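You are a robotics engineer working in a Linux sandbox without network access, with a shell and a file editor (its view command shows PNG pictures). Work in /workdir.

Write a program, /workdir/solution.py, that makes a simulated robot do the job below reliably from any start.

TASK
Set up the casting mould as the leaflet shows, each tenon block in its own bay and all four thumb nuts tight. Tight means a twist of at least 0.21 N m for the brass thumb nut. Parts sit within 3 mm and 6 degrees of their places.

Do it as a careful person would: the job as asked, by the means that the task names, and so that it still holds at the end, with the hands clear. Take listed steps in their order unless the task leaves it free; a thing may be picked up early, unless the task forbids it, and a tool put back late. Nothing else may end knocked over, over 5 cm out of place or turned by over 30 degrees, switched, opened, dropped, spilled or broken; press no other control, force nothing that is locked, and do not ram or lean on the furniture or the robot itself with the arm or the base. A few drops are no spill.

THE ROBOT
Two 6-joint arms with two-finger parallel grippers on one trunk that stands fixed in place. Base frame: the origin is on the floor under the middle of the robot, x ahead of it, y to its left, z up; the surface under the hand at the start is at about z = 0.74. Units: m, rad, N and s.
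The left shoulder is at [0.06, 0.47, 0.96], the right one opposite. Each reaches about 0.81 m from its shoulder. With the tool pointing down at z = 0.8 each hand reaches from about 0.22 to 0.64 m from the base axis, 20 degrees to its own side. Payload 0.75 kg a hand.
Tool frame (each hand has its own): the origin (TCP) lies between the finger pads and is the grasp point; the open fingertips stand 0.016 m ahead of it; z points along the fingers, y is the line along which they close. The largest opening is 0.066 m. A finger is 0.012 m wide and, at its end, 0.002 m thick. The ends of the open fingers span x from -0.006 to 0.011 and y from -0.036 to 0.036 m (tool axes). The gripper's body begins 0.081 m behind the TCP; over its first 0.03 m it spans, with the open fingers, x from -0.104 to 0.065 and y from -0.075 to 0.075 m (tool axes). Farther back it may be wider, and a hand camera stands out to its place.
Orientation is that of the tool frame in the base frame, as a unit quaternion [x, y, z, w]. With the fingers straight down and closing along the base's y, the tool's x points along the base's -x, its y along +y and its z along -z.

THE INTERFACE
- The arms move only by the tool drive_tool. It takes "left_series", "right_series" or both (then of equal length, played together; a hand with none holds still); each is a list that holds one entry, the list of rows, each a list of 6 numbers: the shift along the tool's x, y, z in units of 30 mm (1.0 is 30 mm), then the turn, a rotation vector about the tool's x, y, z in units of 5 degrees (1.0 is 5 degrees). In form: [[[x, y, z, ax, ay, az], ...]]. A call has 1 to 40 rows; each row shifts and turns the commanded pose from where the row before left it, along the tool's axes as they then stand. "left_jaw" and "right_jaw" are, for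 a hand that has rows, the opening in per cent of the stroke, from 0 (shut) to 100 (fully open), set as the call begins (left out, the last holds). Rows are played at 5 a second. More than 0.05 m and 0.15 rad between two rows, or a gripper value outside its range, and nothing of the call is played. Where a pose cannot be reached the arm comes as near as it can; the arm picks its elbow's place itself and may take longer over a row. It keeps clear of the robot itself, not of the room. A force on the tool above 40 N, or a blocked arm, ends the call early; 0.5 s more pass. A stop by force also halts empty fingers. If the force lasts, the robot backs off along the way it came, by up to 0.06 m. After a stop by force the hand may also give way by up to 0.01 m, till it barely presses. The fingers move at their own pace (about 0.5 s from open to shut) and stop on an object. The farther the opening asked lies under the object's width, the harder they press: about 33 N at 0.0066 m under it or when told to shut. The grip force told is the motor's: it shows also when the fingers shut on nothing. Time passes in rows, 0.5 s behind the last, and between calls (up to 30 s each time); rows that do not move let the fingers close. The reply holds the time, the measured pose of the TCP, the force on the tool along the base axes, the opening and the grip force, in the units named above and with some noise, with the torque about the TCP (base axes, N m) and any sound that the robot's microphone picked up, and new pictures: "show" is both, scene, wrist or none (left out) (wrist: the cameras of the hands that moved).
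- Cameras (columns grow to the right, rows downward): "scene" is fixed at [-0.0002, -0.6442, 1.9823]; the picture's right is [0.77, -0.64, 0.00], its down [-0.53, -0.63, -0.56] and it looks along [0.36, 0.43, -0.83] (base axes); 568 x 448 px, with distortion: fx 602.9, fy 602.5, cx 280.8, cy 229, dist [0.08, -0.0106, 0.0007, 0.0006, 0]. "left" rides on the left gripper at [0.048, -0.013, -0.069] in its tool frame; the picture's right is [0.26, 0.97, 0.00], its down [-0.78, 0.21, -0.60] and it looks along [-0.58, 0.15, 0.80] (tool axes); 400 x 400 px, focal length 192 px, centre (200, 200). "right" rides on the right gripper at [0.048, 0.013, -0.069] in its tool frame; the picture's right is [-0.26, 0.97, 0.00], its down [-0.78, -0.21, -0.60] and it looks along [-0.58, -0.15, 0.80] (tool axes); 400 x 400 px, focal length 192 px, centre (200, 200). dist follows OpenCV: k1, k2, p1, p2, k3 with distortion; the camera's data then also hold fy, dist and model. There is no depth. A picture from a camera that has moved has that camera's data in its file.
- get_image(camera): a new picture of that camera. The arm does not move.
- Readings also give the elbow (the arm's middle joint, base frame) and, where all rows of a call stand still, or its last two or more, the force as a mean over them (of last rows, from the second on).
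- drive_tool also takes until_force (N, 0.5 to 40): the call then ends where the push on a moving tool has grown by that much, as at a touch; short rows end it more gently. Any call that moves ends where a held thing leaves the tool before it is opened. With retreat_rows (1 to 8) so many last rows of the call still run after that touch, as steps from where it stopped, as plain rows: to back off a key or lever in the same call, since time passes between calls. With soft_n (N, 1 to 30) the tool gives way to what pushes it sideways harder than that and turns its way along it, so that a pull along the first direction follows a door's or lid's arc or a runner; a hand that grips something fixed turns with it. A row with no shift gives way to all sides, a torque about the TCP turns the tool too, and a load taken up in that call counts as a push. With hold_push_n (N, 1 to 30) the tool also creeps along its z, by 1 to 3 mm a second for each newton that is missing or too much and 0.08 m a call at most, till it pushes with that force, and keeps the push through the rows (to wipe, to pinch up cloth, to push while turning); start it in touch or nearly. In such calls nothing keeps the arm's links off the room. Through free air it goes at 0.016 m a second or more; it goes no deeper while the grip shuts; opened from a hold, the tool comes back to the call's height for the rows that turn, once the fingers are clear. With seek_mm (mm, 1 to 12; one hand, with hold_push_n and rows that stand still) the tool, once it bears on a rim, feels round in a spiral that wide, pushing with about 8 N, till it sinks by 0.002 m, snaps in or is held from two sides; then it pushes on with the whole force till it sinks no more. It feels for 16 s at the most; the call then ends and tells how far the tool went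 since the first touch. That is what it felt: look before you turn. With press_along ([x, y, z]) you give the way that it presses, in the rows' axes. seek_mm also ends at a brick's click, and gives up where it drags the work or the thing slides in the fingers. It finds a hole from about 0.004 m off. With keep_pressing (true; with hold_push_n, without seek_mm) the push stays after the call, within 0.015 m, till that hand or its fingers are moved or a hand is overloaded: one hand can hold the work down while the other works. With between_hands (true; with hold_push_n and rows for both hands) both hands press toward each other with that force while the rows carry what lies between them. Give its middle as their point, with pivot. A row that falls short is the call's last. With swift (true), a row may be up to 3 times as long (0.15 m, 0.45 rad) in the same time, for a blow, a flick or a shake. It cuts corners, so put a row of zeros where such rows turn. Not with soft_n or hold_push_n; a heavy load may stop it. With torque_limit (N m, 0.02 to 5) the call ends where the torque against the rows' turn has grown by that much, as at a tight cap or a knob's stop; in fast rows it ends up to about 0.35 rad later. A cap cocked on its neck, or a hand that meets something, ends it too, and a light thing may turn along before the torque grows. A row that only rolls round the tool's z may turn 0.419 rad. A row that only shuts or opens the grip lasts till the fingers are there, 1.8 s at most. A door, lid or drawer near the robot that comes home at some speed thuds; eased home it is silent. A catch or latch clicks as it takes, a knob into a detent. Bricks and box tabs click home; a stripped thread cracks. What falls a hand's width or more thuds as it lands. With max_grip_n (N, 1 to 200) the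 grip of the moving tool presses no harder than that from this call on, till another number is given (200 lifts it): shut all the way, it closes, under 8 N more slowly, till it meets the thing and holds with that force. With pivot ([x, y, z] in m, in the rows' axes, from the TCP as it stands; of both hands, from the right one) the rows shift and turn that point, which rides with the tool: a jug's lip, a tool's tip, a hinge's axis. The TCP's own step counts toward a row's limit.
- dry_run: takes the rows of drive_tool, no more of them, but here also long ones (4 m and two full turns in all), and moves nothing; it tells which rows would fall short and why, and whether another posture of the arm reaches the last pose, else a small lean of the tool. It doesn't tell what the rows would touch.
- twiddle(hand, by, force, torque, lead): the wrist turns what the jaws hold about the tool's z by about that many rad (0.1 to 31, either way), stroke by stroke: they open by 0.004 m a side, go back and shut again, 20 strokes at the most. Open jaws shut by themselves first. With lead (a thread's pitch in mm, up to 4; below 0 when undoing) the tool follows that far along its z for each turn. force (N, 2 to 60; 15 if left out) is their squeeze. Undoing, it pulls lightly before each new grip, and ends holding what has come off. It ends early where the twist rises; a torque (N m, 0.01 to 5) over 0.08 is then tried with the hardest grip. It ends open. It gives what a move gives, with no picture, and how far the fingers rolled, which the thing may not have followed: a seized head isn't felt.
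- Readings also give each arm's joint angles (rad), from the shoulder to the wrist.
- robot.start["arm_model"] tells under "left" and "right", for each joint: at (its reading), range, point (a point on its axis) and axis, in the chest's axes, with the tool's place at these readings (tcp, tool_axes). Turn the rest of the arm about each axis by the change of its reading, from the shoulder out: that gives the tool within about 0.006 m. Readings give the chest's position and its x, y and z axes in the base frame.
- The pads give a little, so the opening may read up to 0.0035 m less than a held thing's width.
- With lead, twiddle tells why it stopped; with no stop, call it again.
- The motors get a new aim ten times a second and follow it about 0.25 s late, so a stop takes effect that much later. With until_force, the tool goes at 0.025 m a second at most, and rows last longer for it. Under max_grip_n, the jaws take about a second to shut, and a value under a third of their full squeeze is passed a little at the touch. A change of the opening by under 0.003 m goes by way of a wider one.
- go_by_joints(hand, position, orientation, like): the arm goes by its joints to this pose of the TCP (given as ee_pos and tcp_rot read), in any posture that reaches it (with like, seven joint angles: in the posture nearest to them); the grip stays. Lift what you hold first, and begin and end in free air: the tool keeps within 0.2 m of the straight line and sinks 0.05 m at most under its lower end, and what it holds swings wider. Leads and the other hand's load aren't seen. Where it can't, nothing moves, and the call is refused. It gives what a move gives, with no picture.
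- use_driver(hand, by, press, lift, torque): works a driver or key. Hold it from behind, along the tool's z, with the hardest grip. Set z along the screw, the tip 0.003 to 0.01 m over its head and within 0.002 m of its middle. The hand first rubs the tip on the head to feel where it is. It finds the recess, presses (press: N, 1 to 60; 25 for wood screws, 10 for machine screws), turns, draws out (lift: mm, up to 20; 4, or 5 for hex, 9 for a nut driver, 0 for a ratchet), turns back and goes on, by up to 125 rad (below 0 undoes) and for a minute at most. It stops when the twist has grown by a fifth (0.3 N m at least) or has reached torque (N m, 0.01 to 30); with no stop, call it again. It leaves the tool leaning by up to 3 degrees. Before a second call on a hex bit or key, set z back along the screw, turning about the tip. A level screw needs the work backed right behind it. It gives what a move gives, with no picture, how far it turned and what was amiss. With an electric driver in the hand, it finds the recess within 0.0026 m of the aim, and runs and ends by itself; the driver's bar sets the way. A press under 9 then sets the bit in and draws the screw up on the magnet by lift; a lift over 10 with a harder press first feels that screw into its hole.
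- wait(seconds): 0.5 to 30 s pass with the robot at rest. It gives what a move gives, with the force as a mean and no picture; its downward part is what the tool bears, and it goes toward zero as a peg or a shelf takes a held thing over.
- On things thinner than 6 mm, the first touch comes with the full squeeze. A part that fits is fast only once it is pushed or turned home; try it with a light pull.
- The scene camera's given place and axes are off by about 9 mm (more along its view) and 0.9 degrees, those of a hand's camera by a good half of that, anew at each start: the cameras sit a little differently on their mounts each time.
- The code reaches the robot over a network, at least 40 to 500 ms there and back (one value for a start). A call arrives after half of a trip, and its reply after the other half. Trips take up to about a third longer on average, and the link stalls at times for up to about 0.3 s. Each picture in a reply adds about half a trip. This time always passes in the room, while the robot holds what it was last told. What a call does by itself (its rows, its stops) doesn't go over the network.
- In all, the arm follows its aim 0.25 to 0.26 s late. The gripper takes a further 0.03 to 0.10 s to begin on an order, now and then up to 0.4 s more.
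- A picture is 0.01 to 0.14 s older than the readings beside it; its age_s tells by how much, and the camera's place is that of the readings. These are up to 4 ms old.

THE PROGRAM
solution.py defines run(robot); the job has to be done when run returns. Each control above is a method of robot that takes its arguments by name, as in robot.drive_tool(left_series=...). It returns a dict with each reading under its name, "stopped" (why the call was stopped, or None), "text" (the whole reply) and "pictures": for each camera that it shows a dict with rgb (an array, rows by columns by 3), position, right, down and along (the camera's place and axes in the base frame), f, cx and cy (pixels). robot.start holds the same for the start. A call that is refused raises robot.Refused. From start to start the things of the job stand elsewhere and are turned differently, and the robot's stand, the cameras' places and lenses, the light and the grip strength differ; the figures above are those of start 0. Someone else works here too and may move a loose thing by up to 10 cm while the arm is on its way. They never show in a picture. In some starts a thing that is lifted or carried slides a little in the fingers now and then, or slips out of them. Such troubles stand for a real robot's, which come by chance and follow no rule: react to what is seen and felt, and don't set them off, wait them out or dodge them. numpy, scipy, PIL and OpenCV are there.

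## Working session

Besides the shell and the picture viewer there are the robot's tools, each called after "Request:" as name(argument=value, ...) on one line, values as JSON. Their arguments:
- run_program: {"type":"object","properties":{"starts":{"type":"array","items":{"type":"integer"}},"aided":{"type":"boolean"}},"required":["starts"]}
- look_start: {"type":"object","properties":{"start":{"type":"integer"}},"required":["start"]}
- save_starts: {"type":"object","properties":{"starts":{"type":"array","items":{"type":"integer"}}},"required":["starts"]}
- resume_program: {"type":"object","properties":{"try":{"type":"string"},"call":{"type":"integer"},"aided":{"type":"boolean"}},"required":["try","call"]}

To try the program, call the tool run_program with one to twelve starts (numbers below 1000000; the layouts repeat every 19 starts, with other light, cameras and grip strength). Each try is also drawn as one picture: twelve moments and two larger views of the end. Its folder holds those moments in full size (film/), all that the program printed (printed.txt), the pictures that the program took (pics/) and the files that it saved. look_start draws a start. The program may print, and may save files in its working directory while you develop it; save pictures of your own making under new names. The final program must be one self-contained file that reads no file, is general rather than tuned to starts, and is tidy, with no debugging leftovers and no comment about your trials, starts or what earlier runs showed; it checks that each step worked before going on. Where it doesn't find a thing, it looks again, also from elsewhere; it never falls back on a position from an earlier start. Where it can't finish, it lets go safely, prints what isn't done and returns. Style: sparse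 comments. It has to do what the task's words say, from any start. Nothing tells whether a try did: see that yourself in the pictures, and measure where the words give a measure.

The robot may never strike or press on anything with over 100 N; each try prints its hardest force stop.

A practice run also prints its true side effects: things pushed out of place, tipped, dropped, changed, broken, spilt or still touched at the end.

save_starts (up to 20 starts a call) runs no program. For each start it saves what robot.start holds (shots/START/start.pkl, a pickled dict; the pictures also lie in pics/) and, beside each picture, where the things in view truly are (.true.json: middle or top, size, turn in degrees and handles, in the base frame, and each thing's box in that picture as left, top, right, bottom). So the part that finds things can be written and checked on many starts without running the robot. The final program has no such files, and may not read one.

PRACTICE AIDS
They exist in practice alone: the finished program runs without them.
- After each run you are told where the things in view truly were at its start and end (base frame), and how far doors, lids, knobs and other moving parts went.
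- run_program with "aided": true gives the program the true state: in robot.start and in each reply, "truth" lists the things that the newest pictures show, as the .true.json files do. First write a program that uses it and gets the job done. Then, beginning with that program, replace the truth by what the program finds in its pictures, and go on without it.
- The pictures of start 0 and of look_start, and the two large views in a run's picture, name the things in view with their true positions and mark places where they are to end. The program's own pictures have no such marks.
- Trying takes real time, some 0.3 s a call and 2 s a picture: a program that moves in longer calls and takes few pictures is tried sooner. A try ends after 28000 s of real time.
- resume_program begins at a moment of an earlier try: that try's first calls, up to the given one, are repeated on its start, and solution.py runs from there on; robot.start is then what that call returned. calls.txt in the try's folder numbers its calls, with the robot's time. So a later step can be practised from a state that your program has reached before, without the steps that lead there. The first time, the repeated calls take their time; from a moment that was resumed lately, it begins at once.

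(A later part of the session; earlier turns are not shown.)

```bash
cd /workdir && cat src/f_arm.py && cat tmp/x_tq.py
```

```text
# ---------------------------------------------------------------- the arms

UPPER_ARM, FOREARM, TOOL_LENGTH = np.array([0.06, 0, 0.3]), 0.3, 0.1997
FLANGE = np.array([[0, 0, 1.0], [0, 1, 0], [-1, 0, 0]])
LOWER = np.array([-2.0, -1.6, 0.4, -2.9, 0.22, -2.9])
UPPER = np.array([2.0, 1.21, 2.73, 2.9, 2.1, 2.9])
DOWN = np.diag([-1.0, 1, -1])
PARKED = np.array([0, -0.5, 2.0, 0, 1.55, 0])
PINCH = np.array([2.5, 0, 12]) * MM
TIPS = np.array([(x, 0, 16) for x in (-2.3, 7.3)]) * MM
SOFTNESS = np.array([0, 1.0, 1.1, 0, 6.0, 0])


class Trouble(Exception):
    """A step went wrong in a way that another attempt may put right."""


class Halted(Trouble):
    """The arm stopped on force."""


def chain(q):
    """Points on the joint axes, the axes and the tool's pose, all in the shoulder's frame."""
    waist = rot_z(q[0])
    elbow = waist @ rot_y(q[1]) @ UPPER_ARM
    forearm = waist @ rot_y(q[1] + q[2] - np.pi / 2)
    wrist = elbow + FOREARM * forearm[:, 0]
    hand = forearm @ rot_x(q[3]) @ rot_y(q[4])
    R = hand @ rot_x(q[5]) @ FLANGE
    points = np.array([0 * elbow, 0 * elbow, elbow, wrist, wrist, wrist])
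    axes = np.array([UP, waist[:, 1], waist[:, 1], forearm[:, 0], hand[:, 1], hand[:, 0]])
    return points, axes, pose(wrist + TOOL_LENGTH * R[:, 2], R)


def forward(q):
    return chain(q)[2]


def joints_for(T):
    """Joint angles for tool poses in the shoulder's frame. Beyond reach the elbow is straight."""
    wrist = T[..., :3, 3] - TOOL_LENGTH * T[..., :3, 2]
    x, y, z = np.moveaxis(wrist, -1, 0)
    a, b, d, bend = norm(UPPER_ARM), FOREARM, norm(wrist, axis=-1), np.arctan2(UPPER_ARM[0], UPPER_ARM[2])
    waist = np.arctan2(y, x)
    shoulder = np.arctan2(np.hypot(x, y), z) - np.arccos(np.clip((a * a + d * d - b * b) / (2 * a * d), -1, 1)) - bend
    elbow = np.pi - np.arccos(np.clip((a * a + b * b - d * d) / (2 * a * b), -1, 1)) + bend
    c, s, cp, sp = np.cos(waist), np.sin(waist), np.sin(shoulder + elbow), -np.cos(shoulder + elbow)
    forearm = np.stack([np.stack(row, -1) for row in ((c * cp, s * cp, -sp), (-s, c, 0 * c), (c * sp, s * sp, cp))], -2)
    W = forearm @ T[..., :3, :3] @ FLANGE.T
    return np.stack([waist, shoulder, elbow, np.arctan2(W[..., 1, 0], -W[..., 2, 0]), np.arccos(W[..., 0, 0].clip(-1, 1)),
                     np.arctan2(W[..., 0, 1], W[..., 0, 2])], -1)


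def strain(q):
    """A cost that grows as joints near their limits, and is infinite beyond them."""
    room = np.minimum(q - LOWER, UPPER - q)
    cost = ((1 - room / [0.3, 0.12, 0.6, 0.8, 0.5, 0.8]).clip(0) ** 2 * [1, 1, 2.4, 1, 1, 1]).sum(-1)
    return np.where(room.min(-1) > 0, cost + 0.03 * (q[..., 3] ** 2 + q[..., 5] ** 2), np.inf)


def lag(q, way):
    """How far the soft joints come to rest from their aim, given the way each last moved."""
    reach = np.hypot(*chain(q)[0][3, :2])
    return np.array([0, 0.036 * reach, 0.009, 0, 0, 0]) - way * np.array([0.004, 0.027 * reach, 0.008, 0.004, 0.004, 0.004])


def ramp(start, end, step=0.045):
    """Joint angles, row by row, that ease from one posture to another."""
    samples = [forward(start + share * (end - start)) for share in np.linspace(0, 1, 7)]
    steps = np.array([gap(a, b) for a, b in zip(samples, samples[1:])])
    count = 6 * max(norm(steps[:, :3], axis=1).max() / step, norm(steps[:, 3:], axis=1).max() / (3 * step))
    count = int(np.ceil(count))
    shares = np.cumsum(np.r_[0.5, np.ones(count - 1), 0.5]) / count if count > 1 else [1.0]
    return [start + share * (end - start) for share in shares]


class Arm:
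    """One arm. It learns from its camera how far its true pose lies from its readings."""

    PRIOR = np.r_[[1.7 * DEG] * 6, 20 * MM, 20 * MM, 5 * MM, [0.7 * DEG] * 3, [4 * MM] * 3, [0.4 * DEG] * 3]

    def __init__(self, robot, name):
        self.robot, self.name = robot, name
        self.signs = np.array([-1, 1, 1, -1, 1, -1]) if name == 'left' else np.ones(6)
        start = robot.start
        self.shoulder = pose(self.told(start)[:3, 3] - forward(self.angles(start))[:3, 3])
        self.mount = inv(self.told(start)) @ View(start['pictures'][name]).T
        self.origin, self.drift = self.shoulder, np.eye(4)
        self.errors, self.cov, self.fixes = np.zeros(18), np.diag(self.PRIOR ** 2), []
        self.held = self.hold = self.grip = self.width = None
        self.read(start)
        self.lose_aim()

    def lose_aim(self):
        self.aim, self.wanted, self.way, self.unanchored = self.q, self.q, np.zeros(6), np.inf
        self.trim, self.landings = np.zeros(6), 0

    def told(self, reply):
        return pose(reply[f'{self.name}_ee_pos'], Rotation.from_quat(reply[f'{self.name}_tcp_rot']).as_matrix())

    def angles(self, reply):
        return np.array(reply[f'{self.name}_joint angles'])[[0, 1, 3, 4, 5, 6]] * self.signs

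    def read(self, reply):
        self.q = self.refined(self.angles(reply), self.told(reply), 8e-4)
        self.opening = reply[f'{self.name}_grip_width'] / MM
        self.reply = reply

    def refined(self, q, told, doubt):
        """Joint angles that agree better with the told pose of the tool, which is read more finely."""
        points, axes, T = chain(q)
        weight = 1 / np.repeat([1e-4, 7e-4], 3)
        J = np.hstack([np.cross(axes, T[:3, 3] - points), axes]).T * weight[:, None]
        return q + np.linalg.solve(J.T @ J + np.eye(6) / doubt ** 2, J.T @ (gap(self.shoulder @ T, told) * weight))

    @property
    def base(self):
        return nudged(self.origin, self.errors[6:12])

    def tool(self, q=None):
        return self.drift @ self.base @ forward((self.q if q is None else q) + self.errors[:6])

    def solve(self, T):
        return joints_for(inv(self.drift @ self.base) @ T) - self.errors[:6]

    def links(self, q):
        """Poses of the upper arm and the forearm, each with its z along it."""
        points, axes, _ = chain(q + self.errors[:6])
        ways = unit(points[2:4] - points[1:3])
        return [self.base @ pose(start, np.column_stack([np.cross(axes[1], way), axes[1], way]))
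                for start, way in zip(points[1:3], ways)]

    def bodies(self, q=None):
        """The arm as it stands in the other arm's way and sight."""
        q = self.q if q is None else q
        return [Body(hand_shape(self.opening), self.tool(q))] + [Body(LINK, T) for T in self.links(q)]

    def camera(self, q):
        """The camera's expected pose and how it depends on the errors."""
        base = self.base
        points, axes, T = chain(q + self.errors[:6])
        tool = base @ T
        camera = tool @ nudged(self.mount, self.errors[12:])
        axes, eye = axes @ base[:3, :3].T, camera[:3, 3]
        J = np.zeros((6, 18))
        J[:, :6] = np.hstack([np.cross(axes, eye - apply(base, points)), axes]).T
        J[:, 6:12] = np.eye(6)
        J[:3, 9:12] = np.cross(np.eye(3), eye - base[:3, 3]).T
        J[:3, 12:15] = J[3:, 15:] = tool[:3, :3]
        return camera, J

    def learn(self):
        for _ in range(3):
            info, pull = np.diag(self.PRIOR ** -2), -self.errors / self.PRIOR ** 2
            for q, seen, weight in self.fixes:
                camera, J = self.camera(q)
                miss = gap(camera, seen)
                doubt = np.linalg.inv(np.eye(6) + weight @ J @ self.cov @ J.T) @ weight
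                weight = weight / (1 + (miss @ doubt @ miss / 25) ** 2)
                info, pull = info + J.T @ weight @ J, pull + J.T @ weight @ miss
            self.errors = self.errors + np.linalg.solve(info, pull)
            self.cov = np.linalg.inv(info)

    def place_view(self, view, scene, play=1e-3):
        """Put a view of this hand where the readings and the landmarks say. Gives information and support."""
        view.T, J = self.camera(view.q)
        tool = self.base @ forward(view.q + self.errors[:6])
        view.hand = [Body(fingers(view.opening), tool)]
        if self.held:
            view.hand.append(Body(self.held.shape, tool @ self.grip))
        expected, plate = view.T, PLATE.T.copy()
        info, fit = locate_camera(view, scene, 2 * J @ self.cov @ J.T + spread(0.5, 0.1), play)
        if fit < 0.3:
            for body in view.hand:
                body.T = expected @ inv(view.T) @ body.T
            view.T, PLATE.T[:], info = expected, plate, 0 * info
        return info, fit

    def add_fix(self, view, info):
        if info.any():
            weight = np.linalg.inv(np.eye(6) + info @ spread(0.3, 0.05)) @ info
            others = [fix for fix in self.fixes[10:] if norm(fix[0] - view.q) > 0.1]
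            self.fixes = self.fixes[:10] + others[-40:] + [(view.q, view.T.copy(), weight)]
            self.learn()

    def calibrate(self, views):
        """Find the errors from scratch, beginning with the view that fits best. Gives how many views agree."""
        ranked = sorted(views, key=lambda view: -self.place_view(view, FURNITURE)[1])
        for first in range(3):
            self.errors, self.cov, self.fixes = np.zeros(18), np.diag(self.PRIOR ** 2), []
            for view in ranked[first:] + ranked[:first]:
                self.add_fix(view, self.place_view(view, FURNITURE)[0])
            if len(self.fixes) > 0.7 * len(views):
                break
        self.fixes = []
        found = [(view, self.place_view(view, FURNITURE)[0]) for view in views]
        self.cov = np.diag(self.PRIOR ** 2)
        for view, info in found:
            self.add_fix(view, info)
        return len(self.fixes)

    def rows(self, path):
        """Rows for drive_tool, each with the posture that it aims at."""
        rows, last = [], self.aim
        for q in path:
            step = gap(forward(last), forward(q))
            parts = int(max(norm(step[:3]) / 0.047, norm(step[3:]) / 0.14)) + 1
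            for aim in np.linspace(last, q, parts + 1)[1:]:
                T, last = inv(forward(last)) @ forward(aim), aim
                rows.append((np.r_[T[:3, 3] / 0.03, rotvec(T[:3, :3]) / (5 * DEG)].tolist(), aim))
        return rows

    def drive(self, path, jaw=None, **options):
        """Aim at the postures of a path one after another. `jaw` is the opening in mm."""
        rows = self.rows(path)
        if jaw is not None:
            options[f'{self.name}_jaw'] = float(np.clip(jaw / 0.66, 0, 100))
        for begin in range(0, len(rows), 40):
            series, aims = zip(*rows[begin:begin + 40])
            self.read(self.robot.drive_tool(**{f'{self.name}_series': [list(series)]}, **options))
            self.aim, self.unanchored = aims[-1], self.unanchored + len(aims)
            if self.reply['stopped']:
                self.lose_aim()
                why = self.reply['stopped']
                raise (Halted if 'force' in why else Trouble)(f'the {self.name} arm stopped: {why}')

    def follow(self, path, jaw=None, **options):
        """Pass through postures, aiming beyond them by the joints' lag."""
        aims = []
        for q in path:
            self.way, self.wanted = (self.way + (q - self.wanted) / 0.002).clip(-1, 1), q
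            aims.append(q - lag(q, self.way) + self.trim)
        self.drive(aims, jaw, **options)

    def glide(self, T, step):
        """Go straight to a pose, in rows of `step` at the most."""
        start = self.tool(self.wanted)
        way = gap(start, T)
        count = int(max(norm(way[:3]), 0.1 * norm(way[3:])) / step) + 1
        self.follow([self.solve(nudged(start, way * (k + 1) / count)) for k in range(count)])

    def set_jaw(self, jaw, rows=2):
        self.drive([self.aim] * rows, jaw)

    def miss(self, T, points):
        """How far points of the tool frame lie from where a pose wants them; height counts for less."""
        return norm((apply(self.tool(), points) - apply(T, points)) * [1, 1, 0.4], axis=1).max()

    def give(self, T, point):
        """The way in which the aim must pass a blocked point for the soft arm to press it straight down."""
        points, axes, _ = chain(self.solve(T))
        levers = np.cross(axes, apply(inv(self.base), point) - points) @ self.base[:3, :3].T
        way = levers.T @ (SOFTNESS * levers[:, 2])
        return -way / way[2]

    def descend(self, T, way=-UP):
        """Come down to a pose from a little above it, every joint always from the same side."""
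        target = self.solve(T)
        lead = self.solve(shifted(T, -0.01 * way)) - target
        extra = np.where(np.abs(lead) < 0.007, np.where(lead < -0.002, -0.007, 0.007) - lead, 0)
        path = [target + share * lead + early * extra
                for share, early in ((1, 1), (1, 1), (0.7, 0.3), (0.4, 0), (0.17, 0), (0, 0))]
        self.follow(path)

    def correct(self, T):
        """Trim the aim toward a pose; the landings scatter, so each one counts for less than the last."""
        self.landings += 1
        self.trim = (self.trim + max(1 / self.landings, 0.35) * (self.solve(T) - self.q)).clip(-0.04, 0.04)

    def land(self, T, points, tolerance, tries=6, way=-UP):
        """Descend to a pose in free air again and again, until it is met."""
        for k in range(tries):
            self.descend(T, way)
            miss = self.miss(T, points)
            if miss < tolerance:
                return
            if miss > max(17 - 5 * k, 7) * MM:
                raise Trouble(f'something is in the way of the {self.name} hand')
            self.correct(T)

    def press(self, depth, step=2.5 * MM):
        """Aim lower by `depth`; where something is in the way, the soft arm bears on it lightly."""
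        self.glide(shifted(self.tool(self.wanted), -depth * UP), step)

    def relax(self):
        """Take the aim back to the height that the hand has, so that it stops bearing down."""
        T = self.tool(self.wanted)
        self.wanted = self.solve(shifted(T, max(self.tool()[2, 3] - T[2, 3], 0) * UP))
        self.follow([self.wanted])

    def twist(self):
        """The torque that is read about the vertical through the point between the fingertips."""
        lever = self.told(self.reply)[:3, :3] @ PINCH
        return self.reply[f'{self.name}_torque'][2] - np.cross(lever, self.reply[f'{self.name}_wrist_force'])[2]

    def anchor(self, q):
        """Go to a posture by an absolute order. After a stop, or many relative rows, the commanded pose is unknown."""
        T, like = self.shoulder @ forward(q), np.insert(q * self.signs, 2, 0)
        self.read(self.robot.go_by_joints(hand=self.name, position=T[:3, 3].tolist(), like=like.tolist(),
                                          orientation=Rotation.from_matrix(T[:3, :3]).as_quat().tolist()))
        self.lose_aim()
        if not self.reply['stopped']:
            self.aim, self.unanchored = q, 0

    def picture(self):
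        view = Sight(self.robot.get_image(camera=self.name)['pictures'][self.name])
        view.q = self.q = self.refined(self.q, view.T @ inv(self.mount), 3e-3)
        view.opening = self.opening
        return view

G['cap']=9e9
import builtins;print0=builtins.print
def truth(job):
    T=job.robot.log[-1][2].get('truth') or []
    return ' '.join('%s%s%.0f'%(t['name'].split()[-1][0],[int(x) for x in mm(t['centre'],0)],t['yaw']) for t in T if 'nut' in t['name'] or 'bar' in t['name'] and t['centre'][2]>.8).replace(', ',',')
def sweep(job,stroke,att,jaw,limit,bend=np.zeros(3),slow=1,**kw):
    arm,tools=stroke.arm,stroke.tools(att);spot=stroke.seat.T[:3,3]+4*MM*UP
    path=arm.solve(np.array([shifted(T,-min(0.5*k,1)*MM*UP-bend*min(k/G.get('rampk',2),1)) for k,T in enumerate(tools)]))
    if slow>1: path=[path[0]]+[q for a,b in zip(path,path[1:]) for q in np.linspace(a,b,slow+1)[1:]]
    hit=False
    try: arm.follow([arm.wanted]*2+list(path),jaw,torque_limit=limit,**kw)
    except Trouble: hit=True
    tw=arm.twist();ang=gap(tools[0],arm.tool())[5]/DEG;end=apply(arm.tool(),PINCH)-spot;w=arm.opening
    if hit:
        arm.set_jaw(42,2);arm.glide(shifted(arm.tool(),0.03*UP),7*MM);job.straddle(stroke,att)
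    else:
        arm.follow([arm.wanted]+list(arm.solve(tools[::-1])),42);arm.landings=2;arm.correct(tools[0])
    g=job.gauge(arm,stroke.seat) if jaw<30 else 0
    print0('L%.2f j%d %s a%.0f tw%.2f w%.1f end%s gap%.2f'%(limit,jaw,'HIT' if hit else '-',ang,tw,w,mm(end,0),g*1e3),truth(job) if jaw<30 else '')
    G['end']=end+MM*UP
    return hit
def ladder(job,stroke,L,n,**kw):
    miss=0
    for k in range(n):
        if sweep(job,stroke,stroke.short,0,L,**kw): L,miss=L+0.04,0;G['any']=1
        else: miss+=1
        if G.get('any') and miss>1 or L>0.52: break
    G['any']=0
def up_(arm): arm.glide(shifted(arm.tool(arm.wanted),HOVER*UP),7*MM)
def body(job):
    far,near=job.steps[-1][1],job.steps[-1][3]
    job.world.parts.remove(near.part);near.clear()
    job.look_at(0.05*UP,0,8)
    stroke=Stroke(job.arms,far,job.world.scene(far.part));print0('== far',TR[-1]);job.straddle(stroke,stroke.long)
    for k in (20,20,2,3,5,7,9): sweep(job,stroke,stroke.long[:k],42,0.1)
    up_(stroke.arm)
    job.world.parts.append(Part(NUT,pose((-.188,.042,-.004))))
    for k in range(4):
        try:
            if not near.part: job.fill(near)
        except Trouble as e: print0('T',e);job.recover()
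    print0('\n'.join(l[:110] for l in TR if any(w in l for w in ('plan','SEATED','TROUBLE','confirm'))))
    if near.part:
        job.run_down(near)
        stroke=Stroke(job.arms,near,job.world.scene(near.part));print0('== near',TR[-1]);job.straddle(stroke,stroke.short)
        ladder(job,stroke,0.08,5);up_(stroke.arm)
    stroke=Stroke(job.arms,far,job.world.scene(far.part));print0('== far',TR[-1]);job.straddle(stroke,stroke.short)
    bend=np.zeros(3)
    for k in range(3): sweep(job,stroke,stroke.short,42,0.1,bend);bend=bend+0.8*G['end']
    ladder(job,stroke,0.1,30,bend=bend);up_(stroke.arm)
    stroke=Stroke(job.arms,near,job.world.scene(near.part));print0('== near',TR[-1]);job.straddle(stroke,stroke.short)
    ladder(job,stroke,0.12,12)
    arm=stroke.arm
    for tq in (0.15,0.21,0.3):
        r=job.robot.twiddle(hand=arm.name,by=0.8,force=40,torque=tq,lead=1.25);arm.read(r)
        print0(tq,[l for l in r['text'].split('\n') if not l.startswith(('left','right','time','chest'))],truth(job))
def run(robot): session(robot,body)
```

```bash
cd /workdir && sed -n 305,398p src/h_job.py && cat tmp/z_log.py tmp/full.py
```

```text
    def put_down(self, arm, stop):
        """Set the held part on a free spot, as near as may be to the pose `stop`."""
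        kind = arm.held.kind
        site = staging_site([arm], kind, self.world.scene(), 0.6 * MM, inv(arm.grip)[None])
        if stop is not None:
            site.cost[0, :, 0] += [norm(gap(stop, kind.nearest(T, stop)) * np.repeat([60, 8], 3)) for T in site.poses]
        k = site.best(0, 0, arm.width) if len(site.poses) else None
        if k is None:
            raise Trouble(f'no place to put the {kind.name} down')
        self.travel(arm, arm.solve(shifted(site.tool(k, 0), 0.025 * UP)))
        self.look(arm)
        tool = site.poses[k] @ inv(arm.grip)
        arm.land(shifted(tool, 6 * MM * UP), TIPS, 2 * MM, 2)
        arm.press(0.009)
        part = self.let_go(arm, site.allows(k, 0))
        part.T = kind.upright(lying_flat(kind, part.T, Ground(self.world.scene(part), part.T[:3, 3])))

    # ------------------------------------------------ fitting

    def sunk(self, arm, seat):
        """How far the corners of the held part's underside are past the mouth of its seat."""
        kind = seat.kind
        corners = apply(kind.upright(arm.tool() @ arm.grip), kind.half * CORNERS[::2] * [*[0.4 if kind.is_round else 1] * 2, 1])
        return seat.T[2, 3] - kind.half[2] + seat.entry - corners[:, 2]

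    def follow_slots(self, seat, views):
        """The end walls have play in their grooves: aim a bay wall at its slots as they stand."""
        ends = []
        for end in self.steps[1]:
            end.part.T = end.T.copy()
            locate_body(end.part, views, self.world.scene(), spread((0.5, 0.6, 0.1), (1.0, 0.1, 0.3)))
            slot = min(SLOTS, key=lambda x: abs(apply(end.T, [x * MM, 0, 0])[0] - seat.T[0, 3]))
            ends.append(apply(end.part.T, np.array([slot, 1.6, 23]) * MM))
        along = ends[1] - ends[0]
        seat.place = inv(PLATE.T) @ pose((*np.mean(ends, 0)[:2], seat.T[2, 3]), rot_z(np.arctan2(along[1], along[0])))

    def release_pose(self, arm, seat):
        """Where the held part is to be let go, the pose in which it meets its seat's mouth, and the jaw's opening."""
        now = arm.tool() @ arm.grip
        for margin in (0.4 * MM, -1.2 * MM):
            site = seat_site([arm], seat, self.world.scene(), margin, inv(arm.grip)[None])
            if norm(now[:2, 3] - seat.T[:2, 3]) < 0.02:
                site.cost[0, :, 0] += [3 * norm(gap(now, T)[3:]) for T in site.poses]
            k = site.best(0, 0, arm.width)
            if k is not None:
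                goal = site.poses[k]
                rise = seat.T[2, 3] + seat.entry - goal[2, 3]
                return goal, shifted(goal, rise * seat.kind.upright(goal)[:3, 2]), site.allows(k, 0)
        raise Trouble(f'the {seat.kind.name} cannot be put in as it is held')

    def peck(self, arm, seat, mouth, attempt):
        """Bring the held part to its seat's mouth and work it in under a light push."""
        kind, to_tool = seat.kind, inv(arm.grip)
        way = arm.give(mouth @ to_tool, mouth[:3, 3] - kind.half[2] * UP)
        for turn in range(attempt, attempt + 4):
            moves = corner_first(kind, mouth, way, turn) if kind in DIPS else stirring(mouth, way, turn)
            q = arm.solve(moves[0] @ to_tool)
            easy = strain(q) < strain(arm.solve(mouth @ to_tool)) + 0.5
            if easy and clearance(hand_at(moves[0] @ to_tool, arm.width), self.world.scene(), MM) > 0:
                break
        else:
            moves = stirring(mouth, way, attempt)
        arm.land(moves[0] @ to_tool, apply(arm.grip, kind.half * [(-1, 0, -1), (1, 0, -1)]), 1.3 * MM, 3, way=way)
        sway = self.sway[arm] * PLATE.T[:3, 1] * (kind is BAY_WALL)
        with contextlib.suppress(Halted):
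            arm.follow([arm.solve(shifted(T, -min(k / 6, 1) * sway) @ to_tool) for k, T in enumerate(moves)][1:])

    def hang_in(self, arm, seat, goal, mouth, eyes):
        """Whether a bay wall hangs in both its slots. Shoved along them, it leans on one and may have left the other."""
        for push in (5 * MM, 0):
            sunk, astray = self.sunk(arm, seat), gap(mouth, arm.tool() @ arm.grip)[:3] @ PLATE.T[:3, 1]
            if push and sunk.max() > 3 * MM:
                self.sway[arm] = np.clip(self.sway[arm] + 0.5 * np.clip(astray, -4 * MM, 4 * MM), -4 * MM, 4 * MM)
            if sunk.min() < 3 * MM or max(abs(astray), np.ptp(sunk)) > 3.5 * MM:
                break
            if sunk.min() > min(6.5 * MM, mouth[2, 3] - goal[2, 3] - 1.5 * MM):
                return True
            if push:
                arm.press(push)
                self.look(*eyes)
        return False

    def slide_in(self, arm, seat, goal, mouth, eyes):
        """Take a part that has entered on down in steps, while all of it follows. Gives whether it did."""
        kind, way, depth = seat.kind, unit(gap(mouth, goal)[:3]), norm(gap(mouth, goal)[:3])
        least = 1.5 * MM if kind.is_round else 0.52 * min(PECK, depth)
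        for sent in {BAR: [0.021, depth], WASHER: [0.014, depth], NUT: [depth + 4 * MM]}.get(kind, []) + [None]:
            sunk, astray = self.sunk(arm, seat), gap(mouth, arm.tool() @ arm.grip)[:3] * [1, 1, 0]
            if (sunk.min() + sunk.mean()) / 2 < least or norm(astray) > 8 * MM:
                return False
            if sent is None or sunk.min() > depth - 1.5 * MM:
                return True
            arm.trim = arm.trim + 0.5 * (arm.solve(shifted(arm.tool(), -astray.clip(-5 * MM, 5 * MM))) - arm.q)

import pickle, time as _t, traceback, functools
np.set_printoptions(suppress=True,linewidth=200,precision=2)
class Tap:
    """dev only: logs every call"""
    def __init__(s,r): s.r=r;s.start=r.start;s.Refused=r.Refused;s.log=[];s.tag='';s.time=0
    def __getattr__(s,n):
        def f(**k):
            if s.time>G.get('cap',9e9): raise TimeoutError('cap')
            o=getattr(s.r,n)(**k);s.time=o.get('time') or s.time
            c=dict(o)
            if o.get('pictures'): c['pictures']={m:{a:b for a,b in p.items() if a!='rgb'} for m,p in o['pictures'].items()}
            s.log.append((n,k,c,s.tag,[(a.aim.copy(),a.errors.copy()) for a in s.__dict__.get('arms',[])]));return o
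        return f
    def save(s,**extra): pickle.dump(dict(log=s.log,start=s.start,**extra),open('log.pkl','wb'))
def pack(v): return dict(png=cv2.imencode('.png',v.rgb.astype(np.uint8))[1],T=v.T,focus=v.focus,centre=v.centre,dist=v.dist,q=getattr(v,'q',None),opening=getattr(v,'opening',None),hand=[h.T for h in v.hand],other=getattr(v,'other',None))
TR=[];LOOKS=[];G={}
def note(*a): TR.append('%d t%.0f '%(len(G['R'].log),G['R'].time)+' '.join(str(x) for x in a))
def mm(x,n=1): return (np.asarray(x)*1e3).round(n).tolist()
def gp(A,B): g=gap(A,B);return '%s%s'%(mm(g[:3]),(g[3:]/DEG).round(1).tolist())
def hook(cls,name,before=None,after=None):
    f=getattr(cls,name)
    def g(s,*a,**k):
        if before: before(s,*a,**k)
        r=f(s,*a,**k)
        if after: after(s,r,*a,**k)
        return r
    setattr(cls,name,g)
def _look(job,V,*arms,**kw):
    arm=arms[0];h=arm.held;n=len(LOOKS)
    for v,a in zip(V,arms):
        v.other=job.other(a).opening;H=[b.held for b in job.arms if b.held]
        LOOKS.append(dict(call=len(G['R'].log),view=pack(v),arm=a.name,leaflet=LEAFLET.T,plate=PLATE.T.copy(),parts=[(KINDS.index(p.kind),p.T,p.seat is not None) for p in job.world.parts],held=(KINDS.index(H[0].kind),H[0].T) if H else None,tool=a.tool(),grip=a.grip))
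    dr=[norm(a.tool()[:3,3]-(inv(a.drift)@a.tool())[:3,3]) for a in arms]
    note(' look#%d'%n,'cam',np.round(G['cam'][-len(arms):],2).tolist(),'dr',mm(dr),'pl',mm(PLATE.T[:2,3])+[round(float(yaw_of(PLATE.T)/DEG),1)],*(('held'+G['J'],gp(G.get('grip',arm.grip),arm.grip),'at',mm(h.T[:3,3]),'w%.1f'%arm.opening) if h else ()))
hook(Job,'look',lambda j,a,*b,**kw:G.update(grip=a.grip),_look)
hook(Arm,'place_view',after=lambda s,r,*a:G.setdefault('cam',[]).append(r[1]))
hook(Arm,'miss',after=lambda s,r,*a:G.setdefault('m',[]).append(float(round(r*1e3,1))))
hook(Arm,'land',lambda s,*a,**k:G.update(m=[]),lambda s,r,*a,**k:note(' land',G['m']))
hook(Job,'peck',after=lambda s,r,arm,seat,mouth,k:note('  peck',k%4,gp(mouth,arm.tool()@arm.grip)))
hook(Job,'slide_in',lambda s,arm,seat,*a:note('  sunk',mm(s.sunk(arm,seat))),lambda s,r,arm,seat,*a:r and note('  in',mm(s.sunk(arm,seat))))
hook(Job,'hang_in',lambda s,arm,seat,*a:note('  sunk',mm(s.sunk(arm,seat))),lambda s,r,arm,seat,g,mouth,*a:note('  in' if r else '  out',mm(s.sunk(arm,seat)),'y',mm(gap(mouth,arm.tool()@arm.grip)[1]),'sway',mm(s.sway[arm])))
hook(Job,'hand_over',lambda s,g,seat:note('HAND OVER',g.name),lambda s,r,g,seat:note(' handed',r,mm(apply(inv(s.other(g).grip),PINCH)),'w%.1f'%s.other(g).opening))
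hook(Job,'follow_slots',after=lambda s,r,seat,v:note('  slots',mm(seat.T[:2,3]),'%.2f'%(yaw_of(seat.T)/DEG-90),[gp(e.T,e.part.T) for e in s.steps[1]]))
hook(Job,'check_seat',after=lambda s,r,seat,*a:(seat.part and (G.get('insp') or seat.kind is END_WALL and any(b.part for b in s.steps[2]))) or note(' SEATED' if seat.part else ' NOT SEATED',seat,G.pop('J',''),'' if seat.part else gp(seat.T,seat.kind.nearest(a[0].T,seat.T))+' fit%.2f'%a[0].fit))
hook(Job,'search',lambda s,k,*a:note('search',k.name),lambda s,r,k,*a:note(' searched',[(mm(p.T[:3,3],0),round(tilt_of(p.T)/DEG),round(p.fit,2)) for p in s.world.loose(k)]))
hook(World,'judge',after=lambda s,r,p,v,f,T:G.update(J='%s%s'%(np.round(f,2).tolist(),r.round(2).tolist())))
hook(Job,'recover',lambda s:note('recover'))
hook(Job,'watch',after=lambda s,r,arm,sights,*p:note(' watch',len(r),mm(r[-1].camera(r[-1].q)[0][:3,3],0)))
hook(Job,'fill',lambda s,seat:snap(s,str(seat)))
def _choose(j,r,seat):
    p,part=r;note('plan',part.kind.name,mm(part.T[:3,3],0),'tilt%.0f'%(tilt_of(part.T)/DEG),p.arm.name,'c%.1f'%p.cost,'lean%.0f'%np.degrees(np.arccos(min(1,-p.tool[2,2]))),mm(apply(inv(part.T)@p.tool,PINCH),0),'direct' if p.direct else 'stop')
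hook(Job,'choose',after=_choose)
hook(World,'confirm',lambda s,p,v:G.update(T=p.T),lambda s,r,p,v:note(' confirm',r,'fit%.2f'%p.fit,gp(G['T'],p.kind.nearest(p.T,G['T']))))
hook(Job,'take',after=lambda s,r,plan,part:note(' taken',gp(inv(plan.tool)@G['pT'],plan.arm.grip)),before=lambda s,plan,part:G.update(pT=part.T))
hook(Job,'insert',lambda s,arm,seat:note('insert',seat))
hook(Job,'put_down',lambda s,*a:note('put down'))
_T0=Trouble.__init__
def _tr(s,*a): _T0(s,*a);note('TROUBLE',*[str(x).replace('stopped: stopped','stopped').replace('the force on the tool passed its limit at','FORCE')[:80] for x in a])
Trouble.__init__=_tr
SNAPS={};RESUME=None
def pk(p): return dict(kind=KINDS.index(p.kind),**{k:v for k,v in p.__dict__.items() if k not in('kind','shape','views','seat')})
def snap(job,name=''):
    seats=[s for st in job.steps for s in st];P=job.world.parts
    SNAPS[len(G['R'].log)]=pickle.dumps(dict(name=name,plate=PLATE.T.copy(),leaflet=LEAFLET.T,room=ROOM.T,parts=[pk(p) for p in P],seats=[({k:v for k,v in s.__dict__.items() if k not in('kind','part')},P.index(s.part) if s.part in P else None) for s in seats],
        arms=[{**{k:v for k,v in a.__dict__.items() if k not in('robot','held','reply','other','view')},'held':a.held and pk(a.held)} for a in job.arms],start={k:v for k,v in G['R'].start.items() if k!='pictures'},cams={n:{**p,'rgb':np.zeros((2,2,3),np.uint8)} for n,p in G['R'].start['pictures'].items()}))
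    note('SNAP',name)
def up(d):
    p=Part(KINDS[d['kind']],d['T']);p.__dict__.update({k:v for k,v in d.items() if k!='kind'});return p
def unsnap(job,S):
    PLATE.T[:]=S.get('plate',np.eye(4));LEAFLET.T,ROOM.T=S['leaflet'],S['room'];job.world.parts=P=[up(d) for d in S['parts']]
    for s,(d,k) in zip([s for st in job.steps for s in st],S['seats']):
        s.__dict__.update({a:b for a,b in d.items() if a not in('entry',) and (k is not None or s.kind is not NUT)})
        if k is not None: s.part=P[k];P[k].seat=s
    for a,d in zip(job.arms,S['arms']): a.__dict__.update(d);a.held=d['held'] and up(d['held']);a.unanchored=np.inf
def session(robot,body):
    R=Tap(robot);G['R']=R
    if RESUME:
        S=pickle.loads(RESUME);R.start={**S['start'],'pictures':S['cams']}
    job=Job(R);R.arms=job.arms;t=_t.process_time()
    if RESUME: unsnap(job,S)
    import builtins;globals()['print']=lambda *a:None if 'mm on the plate:' in str(a[0]) else note('PRINT',*a)
    try: body(job)
    except Exception as e: note(traceback.format_exc()[-900:]);builtins.print('EXC',repr(e))
    builtins.print('seated',sum(s.part is not None for st in job.steps for s in st),'stages',[s.stage for s in job.steps[-1]],'troubles',sum('TROUBLE' in l for l in TR),'cpu %.0f'%(_t.process_time()-t))
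    R.save(looks=LOOKS,views=[pack(v) for v in G.get('V',[])]);open('trace.txt','w').write('\n'.join(TR)+'\n');pickle.dump(SNAPS,open('snaps.pkl','wb'))
hook(Job,'survey',after=lambda j,V:(G.update(V=V),note('survey',[len(a.fixes) for a in j.arms],[len(j.world.loose(k)) for k in KINDS])))

def _tw(a,r):
    x=a.reply;n=a.name;G['tw']='tw%.2f Mz%.2f F%s w%.1f g%.0f'%(r,x[n+'_torque'][2],np.round(x[n+'_wrist_force']).astype(int).tolist(),a.opening,x[n+'_grip_force']);G['tp']=apply(a.tool(),PINCH)
    G['tw']+=' '.join(l for l in x['text'].split('\n') if not l.startswith(('left','right','time','chest')))
hook(Arm,'twist',after=_tw)
def _turn(j,r,st,att,jaw):
    spot=st.seat.T[:3,3]+4*MM*UP;note('  turn',len(att)-1,jaw,G['tw'],'end',mm(G['tp']-spot),'back',mm(apply(st.arm.tool(),PINCH)-spot))
hook(Job,'turn',after=_turn)
hook(Job,'gauge',after=lambda j,r,a,s:note('  gap',mm(r,2),mm(s.part.T[:2,3]-s.T[:2,3])))
hook(Stroke,'__init__',after=lambda s,r,*a:note('NUT',s.arm.name[0].upper(),'/%.0f'%np.degrees(np.arccos(min(1,-s.long[0][2,2]))),'arc%.0f'%((len(s.long)-1)*7.5)))
hook(Job,'run_down',lambda s,seat:snap(s,'run '+str(seat)))
hook(Job,'tighten',lambda s,seat:snap(s,'tighten '+str(seat)),lambda s,r,seat:note('NUT twist %.2f'%seat.twist))
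hook(Job,'inspect',lambda s:G.update(insp=1),lambda s,r:G.update(insp=0))
G['cap']=3500
def body(job):
    if not RESUME: job.survey()
    job.assemble(10)
    snap(job,'end')
    job.withdraw(); job.report()
def run(robot): session(robot,body)
```

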